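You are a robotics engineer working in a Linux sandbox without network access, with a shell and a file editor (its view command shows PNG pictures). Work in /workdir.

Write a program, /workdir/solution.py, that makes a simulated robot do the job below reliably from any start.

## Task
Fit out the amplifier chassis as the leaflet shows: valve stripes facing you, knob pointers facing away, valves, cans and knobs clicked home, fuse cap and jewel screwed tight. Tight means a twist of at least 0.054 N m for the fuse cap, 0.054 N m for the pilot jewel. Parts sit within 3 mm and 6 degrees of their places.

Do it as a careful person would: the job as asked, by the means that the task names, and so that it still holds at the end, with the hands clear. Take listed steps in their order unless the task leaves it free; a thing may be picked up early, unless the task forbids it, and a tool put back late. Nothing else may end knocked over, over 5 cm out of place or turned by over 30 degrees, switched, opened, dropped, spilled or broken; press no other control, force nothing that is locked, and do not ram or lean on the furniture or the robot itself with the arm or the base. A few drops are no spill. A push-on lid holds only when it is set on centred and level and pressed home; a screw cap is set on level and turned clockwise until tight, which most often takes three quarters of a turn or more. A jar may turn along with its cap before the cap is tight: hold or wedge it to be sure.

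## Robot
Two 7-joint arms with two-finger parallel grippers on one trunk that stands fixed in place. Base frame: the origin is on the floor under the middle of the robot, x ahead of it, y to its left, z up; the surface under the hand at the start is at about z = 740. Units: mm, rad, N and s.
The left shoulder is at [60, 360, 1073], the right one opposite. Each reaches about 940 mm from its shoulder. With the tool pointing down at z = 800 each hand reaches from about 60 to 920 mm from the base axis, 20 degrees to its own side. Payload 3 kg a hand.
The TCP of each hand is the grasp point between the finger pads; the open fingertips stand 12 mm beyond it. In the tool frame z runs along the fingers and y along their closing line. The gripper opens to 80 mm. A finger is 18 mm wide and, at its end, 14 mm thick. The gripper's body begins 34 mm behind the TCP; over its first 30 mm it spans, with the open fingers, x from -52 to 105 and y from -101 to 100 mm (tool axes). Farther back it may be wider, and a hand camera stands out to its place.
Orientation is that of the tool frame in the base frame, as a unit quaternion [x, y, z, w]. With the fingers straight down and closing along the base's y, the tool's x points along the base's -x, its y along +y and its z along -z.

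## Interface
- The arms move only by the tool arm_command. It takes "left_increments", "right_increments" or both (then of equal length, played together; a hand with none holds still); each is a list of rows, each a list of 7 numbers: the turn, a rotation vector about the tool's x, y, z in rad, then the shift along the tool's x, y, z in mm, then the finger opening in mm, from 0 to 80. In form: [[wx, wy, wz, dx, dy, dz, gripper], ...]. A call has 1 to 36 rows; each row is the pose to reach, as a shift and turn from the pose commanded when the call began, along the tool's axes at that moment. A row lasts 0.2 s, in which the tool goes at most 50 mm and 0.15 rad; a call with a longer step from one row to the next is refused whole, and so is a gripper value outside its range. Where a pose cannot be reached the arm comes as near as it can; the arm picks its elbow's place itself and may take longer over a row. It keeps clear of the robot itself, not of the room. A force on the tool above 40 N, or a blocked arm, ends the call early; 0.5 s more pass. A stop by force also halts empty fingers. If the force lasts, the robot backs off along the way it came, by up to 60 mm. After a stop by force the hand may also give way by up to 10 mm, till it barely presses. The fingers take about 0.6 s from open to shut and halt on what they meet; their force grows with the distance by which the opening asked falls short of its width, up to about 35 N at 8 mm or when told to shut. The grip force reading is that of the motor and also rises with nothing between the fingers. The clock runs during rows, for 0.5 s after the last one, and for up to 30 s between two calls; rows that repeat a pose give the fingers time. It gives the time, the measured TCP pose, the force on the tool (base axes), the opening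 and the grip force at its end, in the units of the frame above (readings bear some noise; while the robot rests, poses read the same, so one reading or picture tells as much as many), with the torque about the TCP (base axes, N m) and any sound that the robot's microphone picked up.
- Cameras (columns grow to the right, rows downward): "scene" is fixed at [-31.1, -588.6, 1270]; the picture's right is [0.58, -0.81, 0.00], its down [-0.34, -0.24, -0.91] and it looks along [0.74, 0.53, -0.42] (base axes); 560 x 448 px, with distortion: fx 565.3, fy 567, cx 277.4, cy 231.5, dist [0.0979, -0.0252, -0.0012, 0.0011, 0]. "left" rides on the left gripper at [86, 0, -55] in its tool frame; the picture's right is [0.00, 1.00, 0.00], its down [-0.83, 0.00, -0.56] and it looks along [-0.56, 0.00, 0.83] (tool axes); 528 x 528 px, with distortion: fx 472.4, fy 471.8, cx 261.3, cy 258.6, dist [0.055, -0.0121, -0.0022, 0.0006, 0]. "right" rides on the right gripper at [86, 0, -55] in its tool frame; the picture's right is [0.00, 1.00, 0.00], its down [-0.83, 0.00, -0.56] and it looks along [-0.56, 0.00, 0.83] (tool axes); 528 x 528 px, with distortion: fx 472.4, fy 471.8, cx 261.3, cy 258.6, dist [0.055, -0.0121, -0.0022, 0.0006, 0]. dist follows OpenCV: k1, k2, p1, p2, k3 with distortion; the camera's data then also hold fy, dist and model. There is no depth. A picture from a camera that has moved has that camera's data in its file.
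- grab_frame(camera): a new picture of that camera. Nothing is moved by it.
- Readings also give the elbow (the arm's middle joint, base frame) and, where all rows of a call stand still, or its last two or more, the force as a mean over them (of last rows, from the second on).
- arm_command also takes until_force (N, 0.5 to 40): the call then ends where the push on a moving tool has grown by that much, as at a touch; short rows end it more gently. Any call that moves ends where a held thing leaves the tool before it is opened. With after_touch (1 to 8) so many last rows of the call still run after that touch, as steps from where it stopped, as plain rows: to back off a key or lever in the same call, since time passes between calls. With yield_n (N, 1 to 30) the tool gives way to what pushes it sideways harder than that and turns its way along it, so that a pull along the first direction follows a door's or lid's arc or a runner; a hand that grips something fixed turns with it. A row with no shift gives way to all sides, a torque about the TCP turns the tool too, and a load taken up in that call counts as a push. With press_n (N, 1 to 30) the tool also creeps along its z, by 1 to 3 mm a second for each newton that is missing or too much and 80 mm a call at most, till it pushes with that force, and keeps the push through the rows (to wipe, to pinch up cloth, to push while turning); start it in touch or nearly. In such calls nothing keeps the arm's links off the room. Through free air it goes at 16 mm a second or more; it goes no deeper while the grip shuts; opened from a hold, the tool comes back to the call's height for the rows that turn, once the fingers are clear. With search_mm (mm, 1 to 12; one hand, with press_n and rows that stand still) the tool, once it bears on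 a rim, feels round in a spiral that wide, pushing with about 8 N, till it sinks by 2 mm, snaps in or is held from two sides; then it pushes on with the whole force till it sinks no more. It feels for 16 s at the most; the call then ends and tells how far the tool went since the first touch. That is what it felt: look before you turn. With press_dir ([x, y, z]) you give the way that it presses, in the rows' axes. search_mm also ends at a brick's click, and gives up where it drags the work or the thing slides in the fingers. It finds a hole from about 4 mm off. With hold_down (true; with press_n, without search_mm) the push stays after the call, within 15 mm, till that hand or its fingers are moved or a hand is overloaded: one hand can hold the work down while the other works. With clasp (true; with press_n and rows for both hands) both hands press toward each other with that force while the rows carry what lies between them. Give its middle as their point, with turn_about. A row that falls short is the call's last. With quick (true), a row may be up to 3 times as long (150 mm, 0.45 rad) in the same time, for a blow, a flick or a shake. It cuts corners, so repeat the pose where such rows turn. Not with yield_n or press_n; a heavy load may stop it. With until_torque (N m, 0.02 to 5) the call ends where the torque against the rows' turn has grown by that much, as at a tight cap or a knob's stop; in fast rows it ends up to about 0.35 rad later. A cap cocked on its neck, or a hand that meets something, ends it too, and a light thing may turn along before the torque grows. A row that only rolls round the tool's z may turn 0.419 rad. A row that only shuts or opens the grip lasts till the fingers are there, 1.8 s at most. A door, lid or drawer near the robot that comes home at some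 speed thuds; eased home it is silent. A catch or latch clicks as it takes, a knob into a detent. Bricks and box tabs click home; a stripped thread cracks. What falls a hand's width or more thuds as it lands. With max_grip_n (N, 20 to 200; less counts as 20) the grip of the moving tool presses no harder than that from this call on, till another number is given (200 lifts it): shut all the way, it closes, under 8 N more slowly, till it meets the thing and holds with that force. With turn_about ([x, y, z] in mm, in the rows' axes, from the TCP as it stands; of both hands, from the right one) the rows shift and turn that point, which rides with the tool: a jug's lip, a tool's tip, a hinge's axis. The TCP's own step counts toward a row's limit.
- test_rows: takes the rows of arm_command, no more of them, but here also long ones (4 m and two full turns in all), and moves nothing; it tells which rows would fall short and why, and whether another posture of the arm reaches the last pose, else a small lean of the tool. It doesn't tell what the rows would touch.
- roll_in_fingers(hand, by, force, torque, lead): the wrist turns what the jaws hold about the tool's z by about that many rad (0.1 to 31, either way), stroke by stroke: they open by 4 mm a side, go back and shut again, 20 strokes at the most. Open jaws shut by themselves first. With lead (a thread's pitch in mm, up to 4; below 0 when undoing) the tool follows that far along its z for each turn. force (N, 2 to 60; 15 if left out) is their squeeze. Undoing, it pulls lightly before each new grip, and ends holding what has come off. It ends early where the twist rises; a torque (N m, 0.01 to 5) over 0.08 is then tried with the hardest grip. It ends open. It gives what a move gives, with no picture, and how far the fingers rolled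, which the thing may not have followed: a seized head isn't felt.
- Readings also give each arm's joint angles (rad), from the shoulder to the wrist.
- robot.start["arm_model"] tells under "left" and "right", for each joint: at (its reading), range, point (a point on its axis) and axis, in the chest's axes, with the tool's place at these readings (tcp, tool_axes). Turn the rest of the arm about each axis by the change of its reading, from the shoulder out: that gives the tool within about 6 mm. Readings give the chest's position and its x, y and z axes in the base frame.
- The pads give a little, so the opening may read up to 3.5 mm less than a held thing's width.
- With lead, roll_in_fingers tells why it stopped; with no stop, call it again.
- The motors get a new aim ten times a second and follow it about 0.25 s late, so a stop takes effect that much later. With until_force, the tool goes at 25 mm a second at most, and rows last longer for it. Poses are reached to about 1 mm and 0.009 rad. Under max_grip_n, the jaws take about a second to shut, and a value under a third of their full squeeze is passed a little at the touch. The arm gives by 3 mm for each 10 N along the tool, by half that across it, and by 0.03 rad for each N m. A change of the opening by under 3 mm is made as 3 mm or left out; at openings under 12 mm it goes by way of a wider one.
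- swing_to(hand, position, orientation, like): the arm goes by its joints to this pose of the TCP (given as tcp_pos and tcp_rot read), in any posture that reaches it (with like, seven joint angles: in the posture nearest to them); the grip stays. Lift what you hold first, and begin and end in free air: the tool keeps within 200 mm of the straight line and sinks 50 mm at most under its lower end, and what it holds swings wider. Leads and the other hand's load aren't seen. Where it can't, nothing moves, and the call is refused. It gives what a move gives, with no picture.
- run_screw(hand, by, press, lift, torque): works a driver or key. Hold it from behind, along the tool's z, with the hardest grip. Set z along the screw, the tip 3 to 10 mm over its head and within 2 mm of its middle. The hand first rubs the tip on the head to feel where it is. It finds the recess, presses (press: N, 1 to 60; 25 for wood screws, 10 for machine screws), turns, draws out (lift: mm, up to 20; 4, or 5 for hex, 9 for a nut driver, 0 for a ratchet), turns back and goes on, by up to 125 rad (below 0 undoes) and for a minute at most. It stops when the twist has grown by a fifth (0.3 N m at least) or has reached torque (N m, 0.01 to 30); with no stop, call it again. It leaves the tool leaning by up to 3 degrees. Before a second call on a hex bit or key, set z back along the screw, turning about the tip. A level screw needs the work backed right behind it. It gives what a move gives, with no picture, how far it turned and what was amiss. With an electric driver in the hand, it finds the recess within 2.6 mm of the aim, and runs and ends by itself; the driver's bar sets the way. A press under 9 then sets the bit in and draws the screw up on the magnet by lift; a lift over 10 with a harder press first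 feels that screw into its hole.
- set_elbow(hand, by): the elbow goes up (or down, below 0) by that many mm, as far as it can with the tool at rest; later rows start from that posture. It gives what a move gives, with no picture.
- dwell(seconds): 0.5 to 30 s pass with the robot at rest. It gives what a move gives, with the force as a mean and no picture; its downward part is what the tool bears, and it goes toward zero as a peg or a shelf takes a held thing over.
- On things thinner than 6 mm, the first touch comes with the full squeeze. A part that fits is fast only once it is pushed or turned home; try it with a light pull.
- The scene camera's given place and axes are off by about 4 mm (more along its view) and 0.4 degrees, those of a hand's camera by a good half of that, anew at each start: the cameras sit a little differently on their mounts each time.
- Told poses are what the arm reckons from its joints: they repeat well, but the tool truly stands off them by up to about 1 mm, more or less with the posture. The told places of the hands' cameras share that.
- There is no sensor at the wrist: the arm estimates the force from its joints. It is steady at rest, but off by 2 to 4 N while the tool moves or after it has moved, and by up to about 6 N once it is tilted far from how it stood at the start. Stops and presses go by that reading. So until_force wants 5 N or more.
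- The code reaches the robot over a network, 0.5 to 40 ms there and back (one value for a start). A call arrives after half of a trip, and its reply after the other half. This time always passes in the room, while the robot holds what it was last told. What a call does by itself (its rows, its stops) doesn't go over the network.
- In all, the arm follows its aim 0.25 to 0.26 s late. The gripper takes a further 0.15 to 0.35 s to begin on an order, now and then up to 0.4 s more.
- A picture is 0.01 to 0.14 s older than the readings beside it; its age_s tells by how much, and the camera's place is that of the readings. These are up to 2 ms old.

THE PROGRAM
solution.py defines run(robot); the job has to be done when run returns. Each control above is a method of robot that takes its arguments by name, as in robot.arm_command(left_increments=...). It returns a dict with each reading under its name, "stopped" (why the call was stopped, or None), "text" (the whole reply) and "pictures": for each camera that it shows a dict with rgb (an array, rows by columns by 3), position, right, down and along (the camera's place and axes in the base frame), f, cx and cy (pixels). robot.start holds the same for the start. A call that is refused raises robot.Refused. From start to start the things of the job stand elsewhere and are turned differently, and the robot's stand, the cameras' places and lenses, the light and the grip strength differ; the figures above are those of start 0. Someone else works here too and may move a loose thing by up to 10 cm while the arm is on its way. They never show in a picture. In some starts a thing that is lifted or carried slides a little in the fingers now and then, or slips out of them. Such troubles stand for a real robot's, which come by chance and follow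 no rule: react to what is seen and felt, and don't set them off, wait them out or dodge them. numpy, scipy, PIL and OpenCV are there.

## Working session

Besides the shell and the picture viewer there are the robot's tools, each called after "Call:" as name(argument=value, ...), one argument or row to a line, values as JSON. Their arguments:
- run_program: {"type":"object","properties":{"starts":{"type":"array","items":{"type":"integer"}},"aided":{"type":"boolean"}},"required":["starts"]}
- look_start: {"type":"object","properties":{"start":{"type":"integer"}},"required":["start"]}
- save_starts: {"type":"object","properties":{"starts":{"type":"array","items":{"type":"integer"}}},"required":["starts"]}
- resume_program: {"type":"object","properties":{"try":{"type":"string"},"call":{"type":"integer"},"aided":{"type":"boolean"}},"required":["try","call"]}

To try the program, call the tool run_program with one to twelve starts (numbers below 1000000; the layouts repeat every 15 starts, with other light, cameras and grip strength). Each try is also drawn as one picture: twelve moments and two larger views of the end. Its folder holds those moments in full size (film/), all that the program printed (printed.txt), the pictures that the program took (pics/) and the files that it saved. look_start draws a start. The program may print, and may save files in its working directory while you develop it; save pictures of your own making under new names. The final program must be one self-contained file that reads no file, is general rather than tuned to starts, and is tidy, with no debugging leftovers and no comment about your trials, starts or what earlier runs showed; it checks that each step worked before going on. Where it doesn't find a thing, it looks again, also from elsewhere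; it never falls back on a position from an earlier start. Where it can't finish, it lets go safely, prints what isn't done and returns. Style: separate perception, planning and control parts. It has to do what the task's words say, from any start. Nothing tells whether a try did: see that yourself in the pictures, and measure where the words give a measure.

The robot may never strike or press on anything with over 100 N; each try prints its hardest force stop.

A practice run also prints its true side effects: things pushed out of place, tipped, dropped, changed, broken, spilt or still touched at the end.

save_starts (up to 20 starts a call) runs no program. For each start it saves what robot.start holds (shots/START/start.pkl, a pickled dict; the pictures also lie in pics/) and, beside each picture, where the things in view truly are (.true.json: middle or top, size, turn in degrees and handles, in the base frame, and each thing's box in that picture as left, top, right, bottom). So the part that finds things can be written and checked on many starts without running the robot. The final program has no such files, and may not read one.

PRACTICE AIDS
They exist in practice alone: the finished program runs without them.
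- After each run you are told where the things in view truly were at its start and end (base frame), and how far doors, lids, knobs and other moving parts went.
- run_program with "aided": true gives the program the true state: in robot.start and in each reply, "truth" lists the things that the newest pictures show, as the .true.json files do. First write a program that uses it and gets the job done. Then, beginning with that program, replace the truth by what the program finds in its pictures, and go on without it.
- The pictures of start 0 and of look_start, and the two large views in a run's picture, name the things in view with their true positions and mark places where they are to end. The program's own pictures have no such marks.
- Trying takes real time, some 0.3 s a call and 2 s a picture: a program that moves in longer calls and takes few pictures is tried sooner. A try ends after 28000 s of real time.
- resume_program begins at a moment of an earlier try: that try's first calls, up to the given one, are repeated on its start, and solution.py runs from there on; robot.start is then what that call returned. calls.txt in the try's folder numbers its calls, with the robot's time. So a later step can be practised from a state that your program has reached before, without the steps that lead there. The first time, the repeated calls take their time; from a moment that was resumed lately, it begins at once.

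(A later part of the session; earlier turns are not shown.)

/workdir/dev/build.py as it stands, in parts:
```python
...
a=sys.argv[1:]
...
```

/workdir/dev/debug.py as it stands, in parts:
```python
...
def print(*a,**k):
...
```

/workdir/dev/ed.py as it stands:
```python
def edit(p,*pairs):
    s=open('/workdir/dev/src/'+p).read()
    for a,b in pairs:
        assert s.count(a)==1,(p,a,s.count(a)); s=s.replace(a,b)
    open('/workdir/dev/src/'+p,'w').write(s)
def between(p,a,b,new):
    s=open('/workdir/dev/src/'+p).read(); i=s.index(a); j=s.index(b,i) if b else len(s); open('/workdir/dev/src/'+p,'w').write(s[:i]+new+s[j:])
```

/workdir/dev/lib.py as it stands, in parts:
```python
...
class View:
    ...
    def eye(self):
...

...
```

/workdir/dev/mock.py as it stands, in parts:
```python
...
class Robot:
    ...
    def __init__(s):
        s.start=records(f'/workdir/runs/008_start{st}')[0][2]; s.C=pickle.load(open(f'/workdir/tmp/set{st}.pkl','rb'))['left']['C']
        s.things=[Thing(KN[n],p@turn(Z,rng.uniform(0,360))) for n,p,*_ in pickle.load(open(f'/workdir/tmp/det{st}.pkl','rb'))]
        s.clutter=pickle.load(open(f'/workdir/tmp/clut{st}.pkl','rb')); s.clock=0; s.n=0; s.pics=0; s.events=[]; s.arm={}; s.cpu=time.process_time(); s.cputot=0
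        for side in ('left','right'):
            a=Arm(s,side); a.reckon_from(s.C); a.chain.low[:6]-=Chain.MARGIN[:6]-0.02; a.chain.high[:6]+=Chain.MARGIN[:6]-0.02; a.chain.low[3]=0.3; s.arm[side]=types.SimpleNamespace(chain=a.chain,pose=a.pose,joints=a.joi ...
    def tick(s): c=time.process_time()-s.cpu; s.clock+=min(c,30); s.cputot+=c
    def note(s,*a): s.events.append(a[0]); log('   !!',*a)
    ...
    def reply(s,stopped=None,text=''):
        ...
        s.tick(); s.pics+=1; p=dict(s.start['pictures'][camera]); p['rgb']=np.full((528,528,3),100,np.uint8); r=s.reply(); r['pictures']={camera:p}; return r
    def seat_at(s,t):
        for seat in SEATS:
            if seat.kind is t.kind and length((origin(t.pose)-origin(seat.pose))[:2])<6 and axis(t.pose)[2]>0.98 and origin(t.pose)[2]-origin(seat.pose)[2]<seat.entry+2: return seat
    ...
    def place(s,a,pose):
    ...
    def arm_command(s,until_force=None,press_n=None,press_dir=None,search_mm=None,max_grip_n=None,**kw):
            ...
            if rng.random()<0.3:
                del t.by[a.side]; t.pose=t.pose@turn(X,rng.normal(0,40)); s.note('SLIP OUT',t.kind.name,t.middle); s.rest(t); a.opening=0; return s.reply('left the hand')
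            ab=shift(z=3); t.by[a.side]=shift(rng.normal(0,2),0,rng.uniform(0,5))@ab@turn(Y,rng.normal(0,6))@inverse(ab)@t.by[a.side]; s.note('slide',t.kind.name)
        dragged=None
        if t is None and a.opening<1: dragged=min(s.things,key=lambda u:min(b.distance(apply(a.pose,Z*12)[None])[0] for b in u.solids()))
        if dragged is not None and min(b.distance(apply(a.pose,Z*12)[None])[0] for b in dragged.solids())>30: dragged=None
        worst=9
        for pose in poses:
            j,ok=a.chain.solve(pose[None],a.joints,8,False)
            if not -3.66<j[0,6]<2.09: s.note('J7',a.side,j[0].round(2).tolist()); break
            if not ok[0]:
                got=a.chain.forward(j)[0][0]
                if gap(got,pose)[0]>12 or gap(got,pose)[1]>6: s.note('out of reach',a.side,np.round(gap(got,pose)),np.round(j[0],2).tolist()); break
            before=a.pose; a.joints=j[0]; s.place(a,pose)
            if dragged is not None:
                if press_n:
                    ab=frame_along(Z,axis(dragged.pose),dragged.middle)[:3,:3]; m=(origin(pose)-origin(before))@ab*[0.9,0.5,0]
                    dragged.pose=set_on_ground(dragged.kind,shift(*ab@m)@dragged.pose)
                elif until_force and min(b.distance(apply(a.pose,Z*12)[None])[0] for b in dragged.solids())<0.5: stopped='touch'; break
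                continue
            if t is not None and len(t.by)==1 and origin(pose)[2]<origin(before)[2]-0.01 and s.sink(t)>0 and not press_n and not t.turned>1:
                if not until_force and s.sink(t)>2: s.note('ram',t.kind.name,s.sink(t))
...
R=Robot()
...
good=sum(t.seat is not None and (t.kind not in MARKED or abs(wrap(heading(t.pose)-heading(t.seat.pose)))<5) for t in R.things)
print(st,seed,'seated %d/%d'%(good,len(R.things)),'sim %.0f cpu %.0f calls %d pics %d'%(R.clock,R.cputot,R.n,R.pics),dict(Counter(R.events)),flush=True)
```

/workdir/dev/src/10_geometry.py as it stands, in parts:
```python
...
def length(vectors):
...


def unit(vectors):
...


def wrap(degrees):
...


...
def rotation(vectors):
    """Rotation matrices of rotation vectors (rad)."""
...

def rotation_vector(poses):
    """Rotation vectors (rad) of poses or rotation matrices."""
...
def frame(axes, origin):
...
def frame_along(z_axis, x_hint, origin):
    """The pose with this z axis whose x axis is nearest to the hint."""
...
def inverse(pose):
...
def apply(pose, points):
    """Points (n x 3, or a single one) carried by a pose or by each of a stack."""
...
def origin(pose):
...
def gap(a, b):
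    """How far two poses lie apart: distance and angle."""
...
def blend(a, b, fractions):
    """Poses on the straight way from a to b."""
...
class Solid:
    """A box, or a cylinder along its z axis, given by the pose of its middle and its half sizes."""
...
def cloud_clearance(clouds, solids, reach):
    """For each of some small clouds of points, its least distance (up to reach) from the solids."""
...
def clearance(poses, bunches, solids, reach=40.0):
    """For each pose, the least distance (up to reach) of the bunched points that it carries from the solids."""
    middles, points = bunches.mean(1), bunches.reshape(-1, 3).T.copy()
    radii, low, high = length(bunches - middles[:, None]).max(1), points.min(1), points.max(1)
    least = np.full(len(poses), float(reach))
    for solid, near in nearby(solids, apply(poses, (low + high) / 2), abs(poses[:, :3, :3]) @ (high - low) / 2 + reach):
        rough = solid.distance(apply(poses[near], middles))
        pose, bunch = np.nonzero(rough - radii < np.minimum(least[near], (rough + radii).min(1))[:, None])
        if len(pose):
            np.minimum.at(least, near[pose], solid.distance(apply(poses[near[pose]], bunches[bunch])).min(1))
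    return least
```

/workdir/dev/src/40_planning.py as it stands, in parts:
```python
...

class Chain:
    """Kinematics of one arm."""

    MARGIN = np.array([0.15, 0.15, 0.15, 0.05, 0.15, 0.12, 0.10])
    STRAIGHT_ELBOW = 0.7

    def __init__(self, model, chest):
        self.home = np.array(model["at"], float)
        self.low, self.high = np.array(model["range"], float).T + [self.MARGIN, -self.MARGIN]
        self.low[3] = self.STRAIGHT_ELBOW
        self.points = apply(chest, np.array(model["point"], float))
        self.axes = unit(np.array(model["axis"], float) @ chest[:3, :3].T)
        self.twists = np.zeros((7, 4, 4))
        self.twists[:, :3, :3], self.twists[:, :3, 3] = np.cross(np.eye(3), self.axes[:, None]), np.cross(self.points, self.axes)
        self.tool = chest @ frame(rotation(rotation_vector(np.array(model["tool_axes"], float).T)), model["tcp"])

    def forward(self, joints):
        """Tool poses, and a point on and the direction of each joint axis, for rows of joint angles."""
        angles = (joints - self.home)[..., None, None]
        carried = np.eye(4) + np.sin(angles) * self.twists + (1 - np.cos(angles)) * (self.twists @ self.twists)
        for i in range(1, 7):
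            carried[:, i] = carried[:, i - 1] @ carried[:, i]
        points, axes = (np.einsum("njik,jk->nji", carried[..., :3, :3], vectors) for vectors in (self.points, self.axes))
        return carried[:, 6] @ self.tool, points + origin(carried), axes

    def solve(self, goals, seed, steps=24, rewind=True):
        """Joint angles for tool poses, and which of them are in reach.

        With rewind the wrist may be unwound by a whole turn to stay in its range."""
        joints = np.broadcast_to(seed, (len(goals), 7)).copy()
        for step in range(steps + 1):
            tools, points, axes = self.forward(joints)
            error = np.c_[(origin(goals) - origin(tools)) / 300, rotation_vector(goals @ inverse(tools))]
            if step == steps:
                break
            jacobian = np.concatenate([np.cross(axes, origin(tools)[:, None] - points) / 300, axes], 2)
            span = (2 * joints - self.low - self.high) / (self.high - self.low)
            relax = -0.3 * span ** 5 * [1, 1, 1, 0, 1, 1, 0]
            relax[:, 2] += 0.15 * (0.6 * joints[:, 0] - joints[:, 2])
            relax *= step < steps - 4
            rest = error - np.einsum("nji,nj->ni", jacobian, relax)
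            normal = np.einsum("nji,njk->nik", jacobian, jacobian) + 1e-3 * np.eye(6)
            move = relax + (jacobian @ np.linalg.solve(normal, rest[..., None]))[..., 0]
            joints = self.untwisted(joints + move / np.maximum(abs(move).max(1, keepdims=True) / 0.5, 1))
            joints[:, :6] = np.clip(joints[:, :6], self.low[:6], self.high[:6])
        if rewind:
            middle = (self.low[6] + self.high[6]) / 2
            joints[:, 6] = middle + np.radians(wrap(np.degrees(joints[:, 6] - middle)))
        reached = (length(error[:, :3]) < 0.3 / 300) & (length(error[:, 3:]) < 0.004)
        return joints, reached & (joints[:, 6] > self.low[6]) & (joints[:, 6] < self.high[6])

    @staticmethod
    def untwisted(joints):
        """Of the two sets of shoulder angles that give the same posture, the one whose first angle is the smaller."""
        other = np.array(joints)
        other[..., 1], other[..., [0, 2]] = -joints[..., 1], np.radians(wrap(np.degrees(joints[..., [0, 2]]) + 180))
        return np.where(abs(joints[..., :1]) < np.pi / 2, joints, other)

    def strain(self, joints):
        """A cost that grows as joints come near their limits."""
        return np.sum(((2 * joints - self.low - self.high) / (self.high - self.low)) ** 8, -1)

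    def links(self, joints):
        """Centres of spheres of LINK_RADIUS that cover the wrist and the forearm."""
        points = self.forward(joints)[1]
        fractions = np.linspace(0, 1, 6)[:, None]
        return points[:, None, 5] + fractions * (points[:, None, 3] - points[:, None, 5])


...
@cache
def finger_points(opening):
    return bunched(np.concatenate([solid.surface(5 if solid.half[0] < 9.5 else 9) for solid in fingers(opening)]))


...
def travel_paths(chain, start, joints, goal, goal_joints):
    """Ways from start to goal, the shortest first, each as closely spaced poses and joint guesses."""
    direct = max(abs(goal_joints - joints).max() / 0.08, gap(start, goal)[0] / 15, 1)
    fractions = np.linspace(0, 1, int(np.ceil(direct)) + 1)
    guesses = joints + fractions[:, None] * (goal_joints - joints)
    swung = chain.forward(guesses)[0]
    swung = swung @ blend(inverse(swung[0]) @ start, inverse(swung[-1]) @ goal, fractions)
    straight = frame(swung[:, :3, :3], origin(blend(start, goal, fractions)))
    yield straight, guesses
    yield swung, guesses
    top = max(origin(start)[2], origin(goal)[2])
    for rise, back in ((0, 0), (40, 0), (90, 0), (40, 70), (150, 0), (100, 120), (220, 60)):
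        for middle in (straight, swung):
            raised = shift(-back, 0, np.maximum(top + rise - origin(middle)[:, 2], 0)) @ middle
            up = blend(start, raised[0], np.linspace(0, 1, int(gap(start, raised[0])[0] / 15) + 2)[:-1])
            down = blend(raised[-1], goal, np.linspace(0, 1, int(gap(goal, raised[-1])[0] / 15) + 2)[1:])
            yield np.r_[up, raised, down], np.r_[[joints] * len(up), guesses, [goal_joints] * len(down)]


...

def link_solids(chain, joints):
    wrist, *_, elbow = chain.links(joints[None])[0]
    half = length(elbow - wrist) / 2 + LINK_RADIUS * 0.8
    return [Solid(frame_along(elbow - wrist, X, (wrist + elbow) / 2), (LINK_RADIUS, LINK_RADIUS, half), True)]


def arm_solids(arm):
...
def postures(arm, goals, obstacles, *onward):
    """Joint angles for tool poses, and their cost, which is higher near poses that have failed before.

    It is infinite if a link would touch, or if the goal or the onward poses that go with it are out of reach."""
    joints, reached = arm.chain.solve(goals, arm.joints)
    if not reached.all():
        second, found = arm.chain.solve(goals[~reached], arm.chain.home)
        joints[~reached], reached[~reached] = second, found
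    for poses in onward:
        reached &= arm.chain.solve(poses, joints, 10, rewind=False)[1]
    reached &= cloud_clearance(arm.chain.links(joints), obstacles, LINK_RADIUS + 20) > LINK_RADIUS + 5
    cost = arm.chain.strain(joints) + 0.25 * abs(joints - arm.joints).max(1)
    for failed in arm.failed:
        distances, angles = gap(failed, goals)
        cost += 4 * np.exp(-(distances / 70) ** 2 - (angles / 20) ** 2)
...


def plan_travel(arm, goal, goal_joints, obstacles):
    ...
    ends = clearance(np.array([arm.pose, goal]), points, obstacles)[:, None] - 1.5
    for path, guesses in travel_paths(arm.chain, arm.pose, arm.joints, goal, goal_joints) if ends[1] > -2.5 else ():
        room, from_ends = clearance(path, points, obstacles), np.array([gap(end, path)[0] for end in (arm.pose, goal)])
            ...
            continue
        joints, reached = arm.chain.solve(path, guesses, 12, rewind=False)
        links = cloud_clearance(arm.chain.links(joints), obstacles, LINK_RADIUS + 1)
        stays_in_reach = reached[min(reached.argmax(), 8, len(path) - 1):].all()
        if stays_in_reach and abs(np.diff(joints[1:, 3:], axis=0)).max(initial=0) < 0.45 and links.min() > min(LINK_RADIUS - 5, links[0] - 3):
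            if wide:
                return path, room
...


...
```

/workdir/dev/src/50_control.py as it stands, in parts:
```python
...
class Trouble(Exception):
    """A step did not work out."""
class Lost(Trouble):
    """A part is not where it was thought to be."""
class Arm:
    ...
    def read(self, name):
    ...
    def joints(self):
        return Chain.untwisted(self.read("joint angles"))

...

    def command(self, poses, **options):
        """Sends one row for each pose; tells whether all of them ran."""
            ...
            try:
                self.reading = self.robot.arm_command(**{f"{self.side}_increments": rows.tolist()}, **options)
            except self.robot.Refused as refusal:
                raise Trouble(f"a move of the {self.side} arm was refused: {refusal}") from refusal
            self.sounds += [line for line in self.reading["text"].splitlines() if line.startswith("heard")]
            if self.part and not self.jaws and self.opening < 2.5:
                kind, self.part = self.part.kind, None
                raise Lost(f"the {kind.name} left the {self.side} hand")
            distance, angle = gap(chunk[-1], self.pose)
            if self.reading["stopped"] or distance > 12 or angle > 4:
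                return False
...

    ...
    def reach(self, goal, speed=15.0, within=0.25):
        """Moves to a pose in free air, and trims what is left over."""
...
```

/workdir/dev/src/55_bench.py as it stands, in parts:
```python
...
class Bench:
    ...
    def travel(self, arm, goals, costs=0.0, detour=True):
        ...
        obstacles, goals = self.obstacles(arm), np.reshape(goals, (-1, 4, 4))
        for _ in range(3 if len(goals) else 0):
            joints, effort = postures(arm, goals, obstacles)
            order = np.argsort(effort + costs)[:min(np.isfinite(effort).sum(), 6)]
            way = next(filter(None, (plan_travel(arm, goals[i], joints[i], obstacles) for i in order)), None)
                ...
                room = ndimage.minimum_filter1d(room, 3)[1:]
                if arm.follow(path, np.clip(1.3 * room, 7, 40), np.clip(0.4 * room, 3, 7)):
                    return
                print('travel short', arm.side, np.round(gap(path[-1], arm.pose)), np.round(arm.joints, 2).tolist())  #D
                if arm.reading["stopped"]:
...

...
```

```bash
cd /workdir/dev; cp -r src ../tmp/src_012; cat > e1.py <<'E'
from ed import *
between('40_planning.py','class Chain:','@cache\ndef finger_points','''class Chain:
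    """Kinematics of one arm.  Poses are planned for the posture in which the elbow is highest."""

    MARGIN = np.array([0.15, 0.10, 0.15, 0.05, 0.15, 0.15, 0.10])
    STRAIGHT_ELBOW = 0.7
    SWIVEL = 2          # the joint that is at zero when the elbow is highest

    def __init__(self, model, chest):
        self.home, self.range = np.array(model["at"], float), np.array(model["range"], float).T
        self.low, self.high = self.range + [self.MARGIN, -self.MARGIN]
        self.low[3] = self.STRAIGHT_ELBOW
        self.points = apply(chest, np.array(model["point"], float))
        self.axes = unit(np.array(model["axis"], float) @ chest[:3, :3].T)
        self.twists = np.zeros((7, 4, 4))
        self.twists[:, :3, :3], self.twists[:, :3, 3] = np.cross(np.eye(3), self.axes[:, None]), np.cross(self.points, self.axes)
        self.tool = chest @ frame(rotation(rotation_vector(np.array(model["tool_axes"], float).T)), model["tcp"])

    def forward(self, joints):
        """Tool poses, and a point on and the direction of each joint axis, for rows of joint angles."""
        angles = (joints - self.home)[..., None, None]
        carried = np.eye(4) + np.sin(angles) * self.twists + (1 - np.cos(angles)) * (self.twists @ self.twists)
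        for i in range(1, 7):
            carried[:, i] = carried[:, i - 1] @ carried[:, i]
        points, axes = (np.einsum("njik,jk->nji", carried[..., :3, :3], vectors) for vectors in (self.points, self.axes))
        return carried[:, 6] @ self.tool, points + origin(carried), axes

    def step(self, joints, goals, free):
        """The least move of the free joints towards tool poses, and how far off those are (rad, or 300 mm)."""
        tools, points, axes = self.forward(joints)
        error = np.c_[(origin(goals) - origin(tools)) / 300, rotation_vector(goals @ inverse(tools))]
        jacobian = np.concatenate([np.cross(axes, origin(tools)[:, None] - points) / 300, axes], 2) * free[..., None]
        normal = np.einsum("nji,njk->nik", jacobian, jacobian) + 1e-3 * np.eye(6)
        move = (jacobian @ np.linalg.solve(normal, error[..., None]))[..., 0]
        return move / np.maximum(abs(move).max(1, keepdims=True) / 0.5, 1), length(error)

    def solve(self, goals, seed, steps=18, rewind=True):
        """Joint angles for tool poses, and which of them are in reach.

        With rewind the wrist may be unwound by a whole turn to stay in its range."""
        free = np.arange(7) != self.SWIVEL
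        joints = np.broadcast_to(seed * free, (len(goals), 7)).copy()
        for _ in range(steps):
            move, error = self.step(joints, goals, free)
            joints += move
            joints[:, :6] = np.clip(joints[:, :6], self.low[:6], self.high[:6])
        if rewind:
            middle = (self.low[6] + self.high[6]) / 2
            joints[:, 6] = middle + np.radians(wrap(np.degrees(joints[:, 6] - middle)))
        return joints, (error < 0.003) & (joints[:, 6] > self.low[6]) & (joints[:, 6] < self.high[6])

    def follow(self, path, joints):
        """The joint angles along a path as the arm takes them, moving no more than it must; None if it cannot."""
        along, free = [joints[None]], np.ones((1, 7), bool)
        for pose in path[1:, None]:
            joints = along[-1]
            for _ in range(3):
                move, error = self.step(joints, pose, free)
                joints = np.clip(joints + move, *self.range + [[0.03], [-0.03]])
                free = np.all(abs(joints - self.range) > 0.035, 0, keepdims=True) | (move * (joints - self.range.mean(0)) < 0)
            if error > 0.03:
                return None
            along.append(joints)
        return np.concatenate(along)

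    def strain(self, joints):
        """A cost that grows as joints come near their limits."""
        return np.sum(((2 * joints - self.low - self.high) / (self.high - self.low)) ** 8, -1)

    def links(self, joints):
        """Centres of spheres of LINK_RADIUS that cover the arm from the wrist to the elbow."""
        points = self.forward(joints)[1]
        fractions = np.linspace(0, 1, 6)[:, None]
        return points[:, None, 5] + fractions * (points[:, None, 3] - points[:, None, 5])


LINK_RADIUS, UPPER_ARM_RADIUS = 68.0, 105.0


''')
edit('40_planning.py',
('''def link_solids(chain, joints):
    wrist, *_, elbow = chain.links(joints[None])[0]
    half = length(elbow - wrist) / 2 + LINK_RADIUS * 0.8
    return [Solid(frame_along(elbow - wrist, X, (wrist + elbow) / 2), (LINK_RADIUS, LINK_RADIUS, half), True)]
''','''def link_solids(chain, joints):
    """The forearm and the upper arm."""
    shoulder, elbow, wrist = chain.forward(joints[None])[1][0, [1, 3, 5]]
    return [Solid(frame_along(elbow - end, X, (end + elbow) / 2), (radius, radius, length(elbow - end) / 2 + 55), True)
            for end, radius in ((wrist, LINK_RADIUS), (shoulder, UPPER_ARM_RADIUS))]
'''),
('''    joints, reached = arm.chain.solve(goals, arm.joints)
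    if not reached.all():
        second, found = arm.chain.solve(goals[~reached], arm.chain.home)
        joints[~reached], reached[~reached] = second, found
    for poses in onward:
        reached &= arm.chain.solve(poses, joints, 10, rewind=False)[1]
''','''    joints, reached = arm.chain.solve(goals, arm.joints)
    if not reached.all():
        second, found = arm.chain.solve(goals[~reached], arm.chain.home)
        joints[~reached], reached[~reached] = second, found
    for poses in onward:
        reached &= arm.chain.solve(poses, joints, 6, rewind=False)[1]
'''),
('''        joints, reached = arm.chain.solve(path, guesses, 12, rewind=False)
        links = cloud_clearance(arm.chain.links(joints), obstacles, LINK_RADIUS + 1)
        stays_in_reach = reached[min(reached.argmax(), 8, len(path) - 1):].all()
        if stays_in_reach and abs(np.diff(joints[1:, 3:], axis=0)).max(initial=0) < 0.45 and links.min() > min(LINK_RADIUS - 5, links[0] - 3):
''','''        joints = arm.chain.follow(path, arm.joints)
        if joints is None or abs(joints[-1] - goal_joints)[4:].max() > 1.7:
            continue
        links = cloud_clearance(arm.chain.links(joints), obstacles, LINK_RADIUS + 1)
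        if links.min() > min(LINK_RADIUS - 5, links[0] - 3):
'''),
("    for path, guesses in travel_paths(","    for path in travel_paths("),
('''each as closely spaced poses and joint guesses."""''','''each as closely spaced poses."""'''),
('''    guesses = joints + fractions[:, None] * (goal_joints - joints)
    swung = chain.forward(guesses)[0]
''','''    swung = chain.forward(joints + fractions[:, None] * (goal_joints - joints))[0]
'''),
('''    yield straight, guesses
    yield swung, guesses
''','''    yield from (straight, swung)
'''),
("            yield np.r_[up, raised, down], np.r_[[joints] * len(up), guesses, [goal_joints] * len(down)]","            yield np.r_[up, raised, down]"),
)
edit('50_control.py',
('return Chain.untwisted(self.read("joint angles"))','return self.read("joint angles")'),
('''    def command(self, poses, **options):''','''    def send(self, control, **arguments):
        try:
            self.reading = control(**arguments)
        except self.robot.Refused as refusal:
            raise Trouble(f"a move of the {self.side} arm was refused: {refusal}") from refusal
        self.sounds += [line for line in self.reading["text"].splitlines() if line.startswith("heard")]
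        if self.part and not self.jaws and self.opening < 2.5:
            kind, self.part = self.part.kind, None
            raise Lost(f"the {kind.name} left the {self.side} hand")

    def raise_elbow(self):
        """Brings the elbow, which strays as the hand moves about, back to its highest place."""
        highest = self.chain.solve(self.pose[None], self.joints, rewind=False)[0][0]
        rise = np.diff(self.chain.forward(np.array([self.joints, highest]))[1][:, 3, 2])[0]
        if rise > 8:
            before, t0 = self.pose, self.reading.get("clock", 0)  #D
            self.send(self.robot.set_elbow, hand=self.side, by=float(rise + 5))
            print('elbow', self.side, 'rise %.0f' % rise, 'off', np.round(self.joints - highest, 2).tolist(), 'moved', np.round(gap(before, self.pose), 2).tolist())  #D

    def command(self, poses, **options):'''),
('''            try:
                self.reading = self.robot.arm_command(**{f"{self.side}_increments": rows.tolist()}, **options)
            except self.robot.Refused as refusal:
                raise Trouble(f"a move of the {self.side} arm was refused: {refusal}") from refusal
            self.sounds += [line for line in self.reading["text"].splitlines() if line.startswith("heard")]
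            if self.part and not self.jaws and self.opening < 2.5:
                kind, self.part = self.part.kind, None
                raise Lost(f"the {kind.name} left the {self.side} hand")
''','''            self.send(self.robot.arm_command, **{f"{self.side}_increments": rows.tolist()}, **options)
'''))
edit('55_bench.py',
('''        for _ in range(3 if len(goals) else 0):
            joints, effort''','''        for _ in range(3 if len(goals) else 0):
            arm.raise_elbow()
            joints, effort'''),
('''np.clip(0.4 * room, 3, 7)):
                    return
''','''np.clip(0.4 * room, 3, 7)):
                    return arm.raise_elbow()
'''))
edit('10_geometry.py',
('''    middles, points = bunches.mean(1), bunches.reshape(-1, 3).T.copy()
''','''    if len(poses) > 600:
        return np.concatenate([clearance(some, bunches, solids, reach) for some in np.array_split(poses, len(poses) // 300)])
    middles, points = bunches.mean(1), bunches.reshape(-1, 3).T.copy()
'''))
E
python3 e1.py; python3 build.py lib; python3 - <<'E'
import re
s=open('/workdir/dev/mock.py').read()
s=s.replace("a.chain.low[:6]-=Chain.MARGIN[:6]-0.02; a.chain.high[:6]+=Chain.MARGIN[:6]-0.02; a.chain.low[3]=0.3; ","")
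old=s[s.index("            j,ok=a.chain.solve(pose[None],a.joints,8,False)"):s.index("            before=a.pose; a.joints=j[0]")]
s=s.replace(old,"""            j=a.chain.follow(blend(a.pose,pose,np.array([0,0.5,1])),a.joints)
            if j is None: s.note('out of reach',a.side,np.round(a.joints,2).tolist()); break
            j=j[-1:]
""")
s=s.replace("    def seat_at(s,t):","""    def set_elbow(s,hand,by):
        s.tick(); a=s.arm[hand]; ch=a.chain; j=a.joints[None].copy(); z0=ch.forward(j)[1][0,3,2]; free=np.ones((1,7),bool); n=0
        for n in range(80):
            t,p,ax=ch.forward(j); J=np.concatenate([np.cross(ax[0],origin(t[0])-p[0])/300,ax[0]],1); null=np.linalg.svd(J.T)[2][-1]
            c=[j+sg*0.06*null for sg in (1,-1)]; c=[q+ch.step(q,a.pose[None],free)[0] for q in c]; z=[ch.forward(q)[1][0,3,2] for q in c]; k=int(np.argmax(z))
            if z[k]<p[0,3,2]+0.3 or z[k]>z0+by+3 or (c[k]<ch.range[0]+0.03).any() or (c[k]>ch.range[1]-0.03).any(): break
            j=c[k]
        a.joints=j[0]; s.clock+=0.7+0.05*n; s.elbows=getattr(s,'elbows',0)+1
        return s.reply()
    def seat_at(s,t):""",1)
s=s.replace("dict(Counter(R.events))","'elbows',R.elbows,'MB',__import__('resource').getrusage(0).ru_maxrss//1024,dict(Counter(R.events))")
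open('/workdir/dev/mock.py','w').write(s)
E
export OMP_NUM_THREADS=1; (python3 mock.py 3 2 0.0 & python3 mock.py 1 2 0.0; wait)
```

```text
3 2 seated 16/16 sim 1483 cpu 99 calls 860 pics 191 elbows 26 MB 162 {}
1 2 seated 16/16 sim 1526 cpu 118 calls 856 pics 186 elbows 26 MB 160 {}
```

```bash
cd /workdir; ls dev dev/src runs; wc dev/src/*
```

```text
dev:
base0.py
build.py
calls.py
debug.py
ds.py
e1.py
ed.py
exp1.py
exp2.py
exp3.py
layouts.py
lg.sh
lib.py
mkset.py
mlog.sh
mock.py
mont.py
names.py
rec.py
rundet.sh
runmock.sh
rv.py
sl.sh
src
state.py
t_cal.py
t_cal2.py
t_cal3.py
t_cal4.py
t_cal5.py
t_clut.py
t_clut2.py
t_col.py
t_dbg.py
t_det.py
t_ev.py
t_geo.py
t_hand.py
t_hand2.py
t_hand3.py
t_ik.py
t_jw.py
t_k.py
t_k2.py
t_k3.py
t_label.py
t_mem.py
t_model.py
t_model2.py
t_mos.py
t_plan.py
t_press.py
t_ref.py
t_room.py
t_sect.py
t_show.py
t_strip.py
t_strip2.py
t_strip3.py
t_touch.py
t_tp.py
t_unwrap.py
t_why.py
vis.py
wire.py

dev/src:
00_head.py
10_geometry.py
20_model.py
30_view.py
32_fit.py
34_find.py
36_marks.py
38_scene.py
40_planning.py
42_grasps.py
44_moves.py
50_control.py
55_bench.py
60_skills.py
70_task.py

runs:
002_start0
003_start0
003_start1
004_start0
004_start15
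005_start0
005_start15
005_start30
005_start45
005_start60
005_start75
006_start12
006_start27
006_start42
006_start57
006_start72
006_start87
007_start0
007_start12
007_start30
007_start57
007_start60
007_start87
008_start0
008_start1
008_start10
008_start11
008_start2
008_start3
008_start4
008_start5
008_start6
008_start7
008_start8
008_start9
009_start0
009_start8
010_start11
010_start3
010_start6
010_start7
010_start9
011_start0
011_start5
011_start9
012_start100
012_start101
012_start102
012_start103
012_start104
012_start105
012_start106
012_start107
012_start108
012_start109
012_start110
012_start111
    18    118    709 dev/src/00_head.py
   203    972   8314 dev/src/10_geometry.py
   165   1227   8924 dev/src/20_model.py
   169   1005   8193 dev/src/30_view.py
   189   1365  10510 dev/src/32_fit.py
   292   1947  15182 dev/src/34_find.py
   113    741   6201 dev/src/36_marks.py
    97    558   4611 dev/src/38_scene.py
   235   1629  13069 dev/src/40_planning.py
   202   1359  10570 dev/src/42_grasps.py
   115    837   6419 dev/src/44_moves.py
   122    550   5531 dev/src/50_control.py
   149    826   7403 dev/src/55_bench.py
   267   1456  13826 dev/src/60_skills.py
   114    468   4690 dev/src/70_task.py
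  2450  15058 124152 total
```

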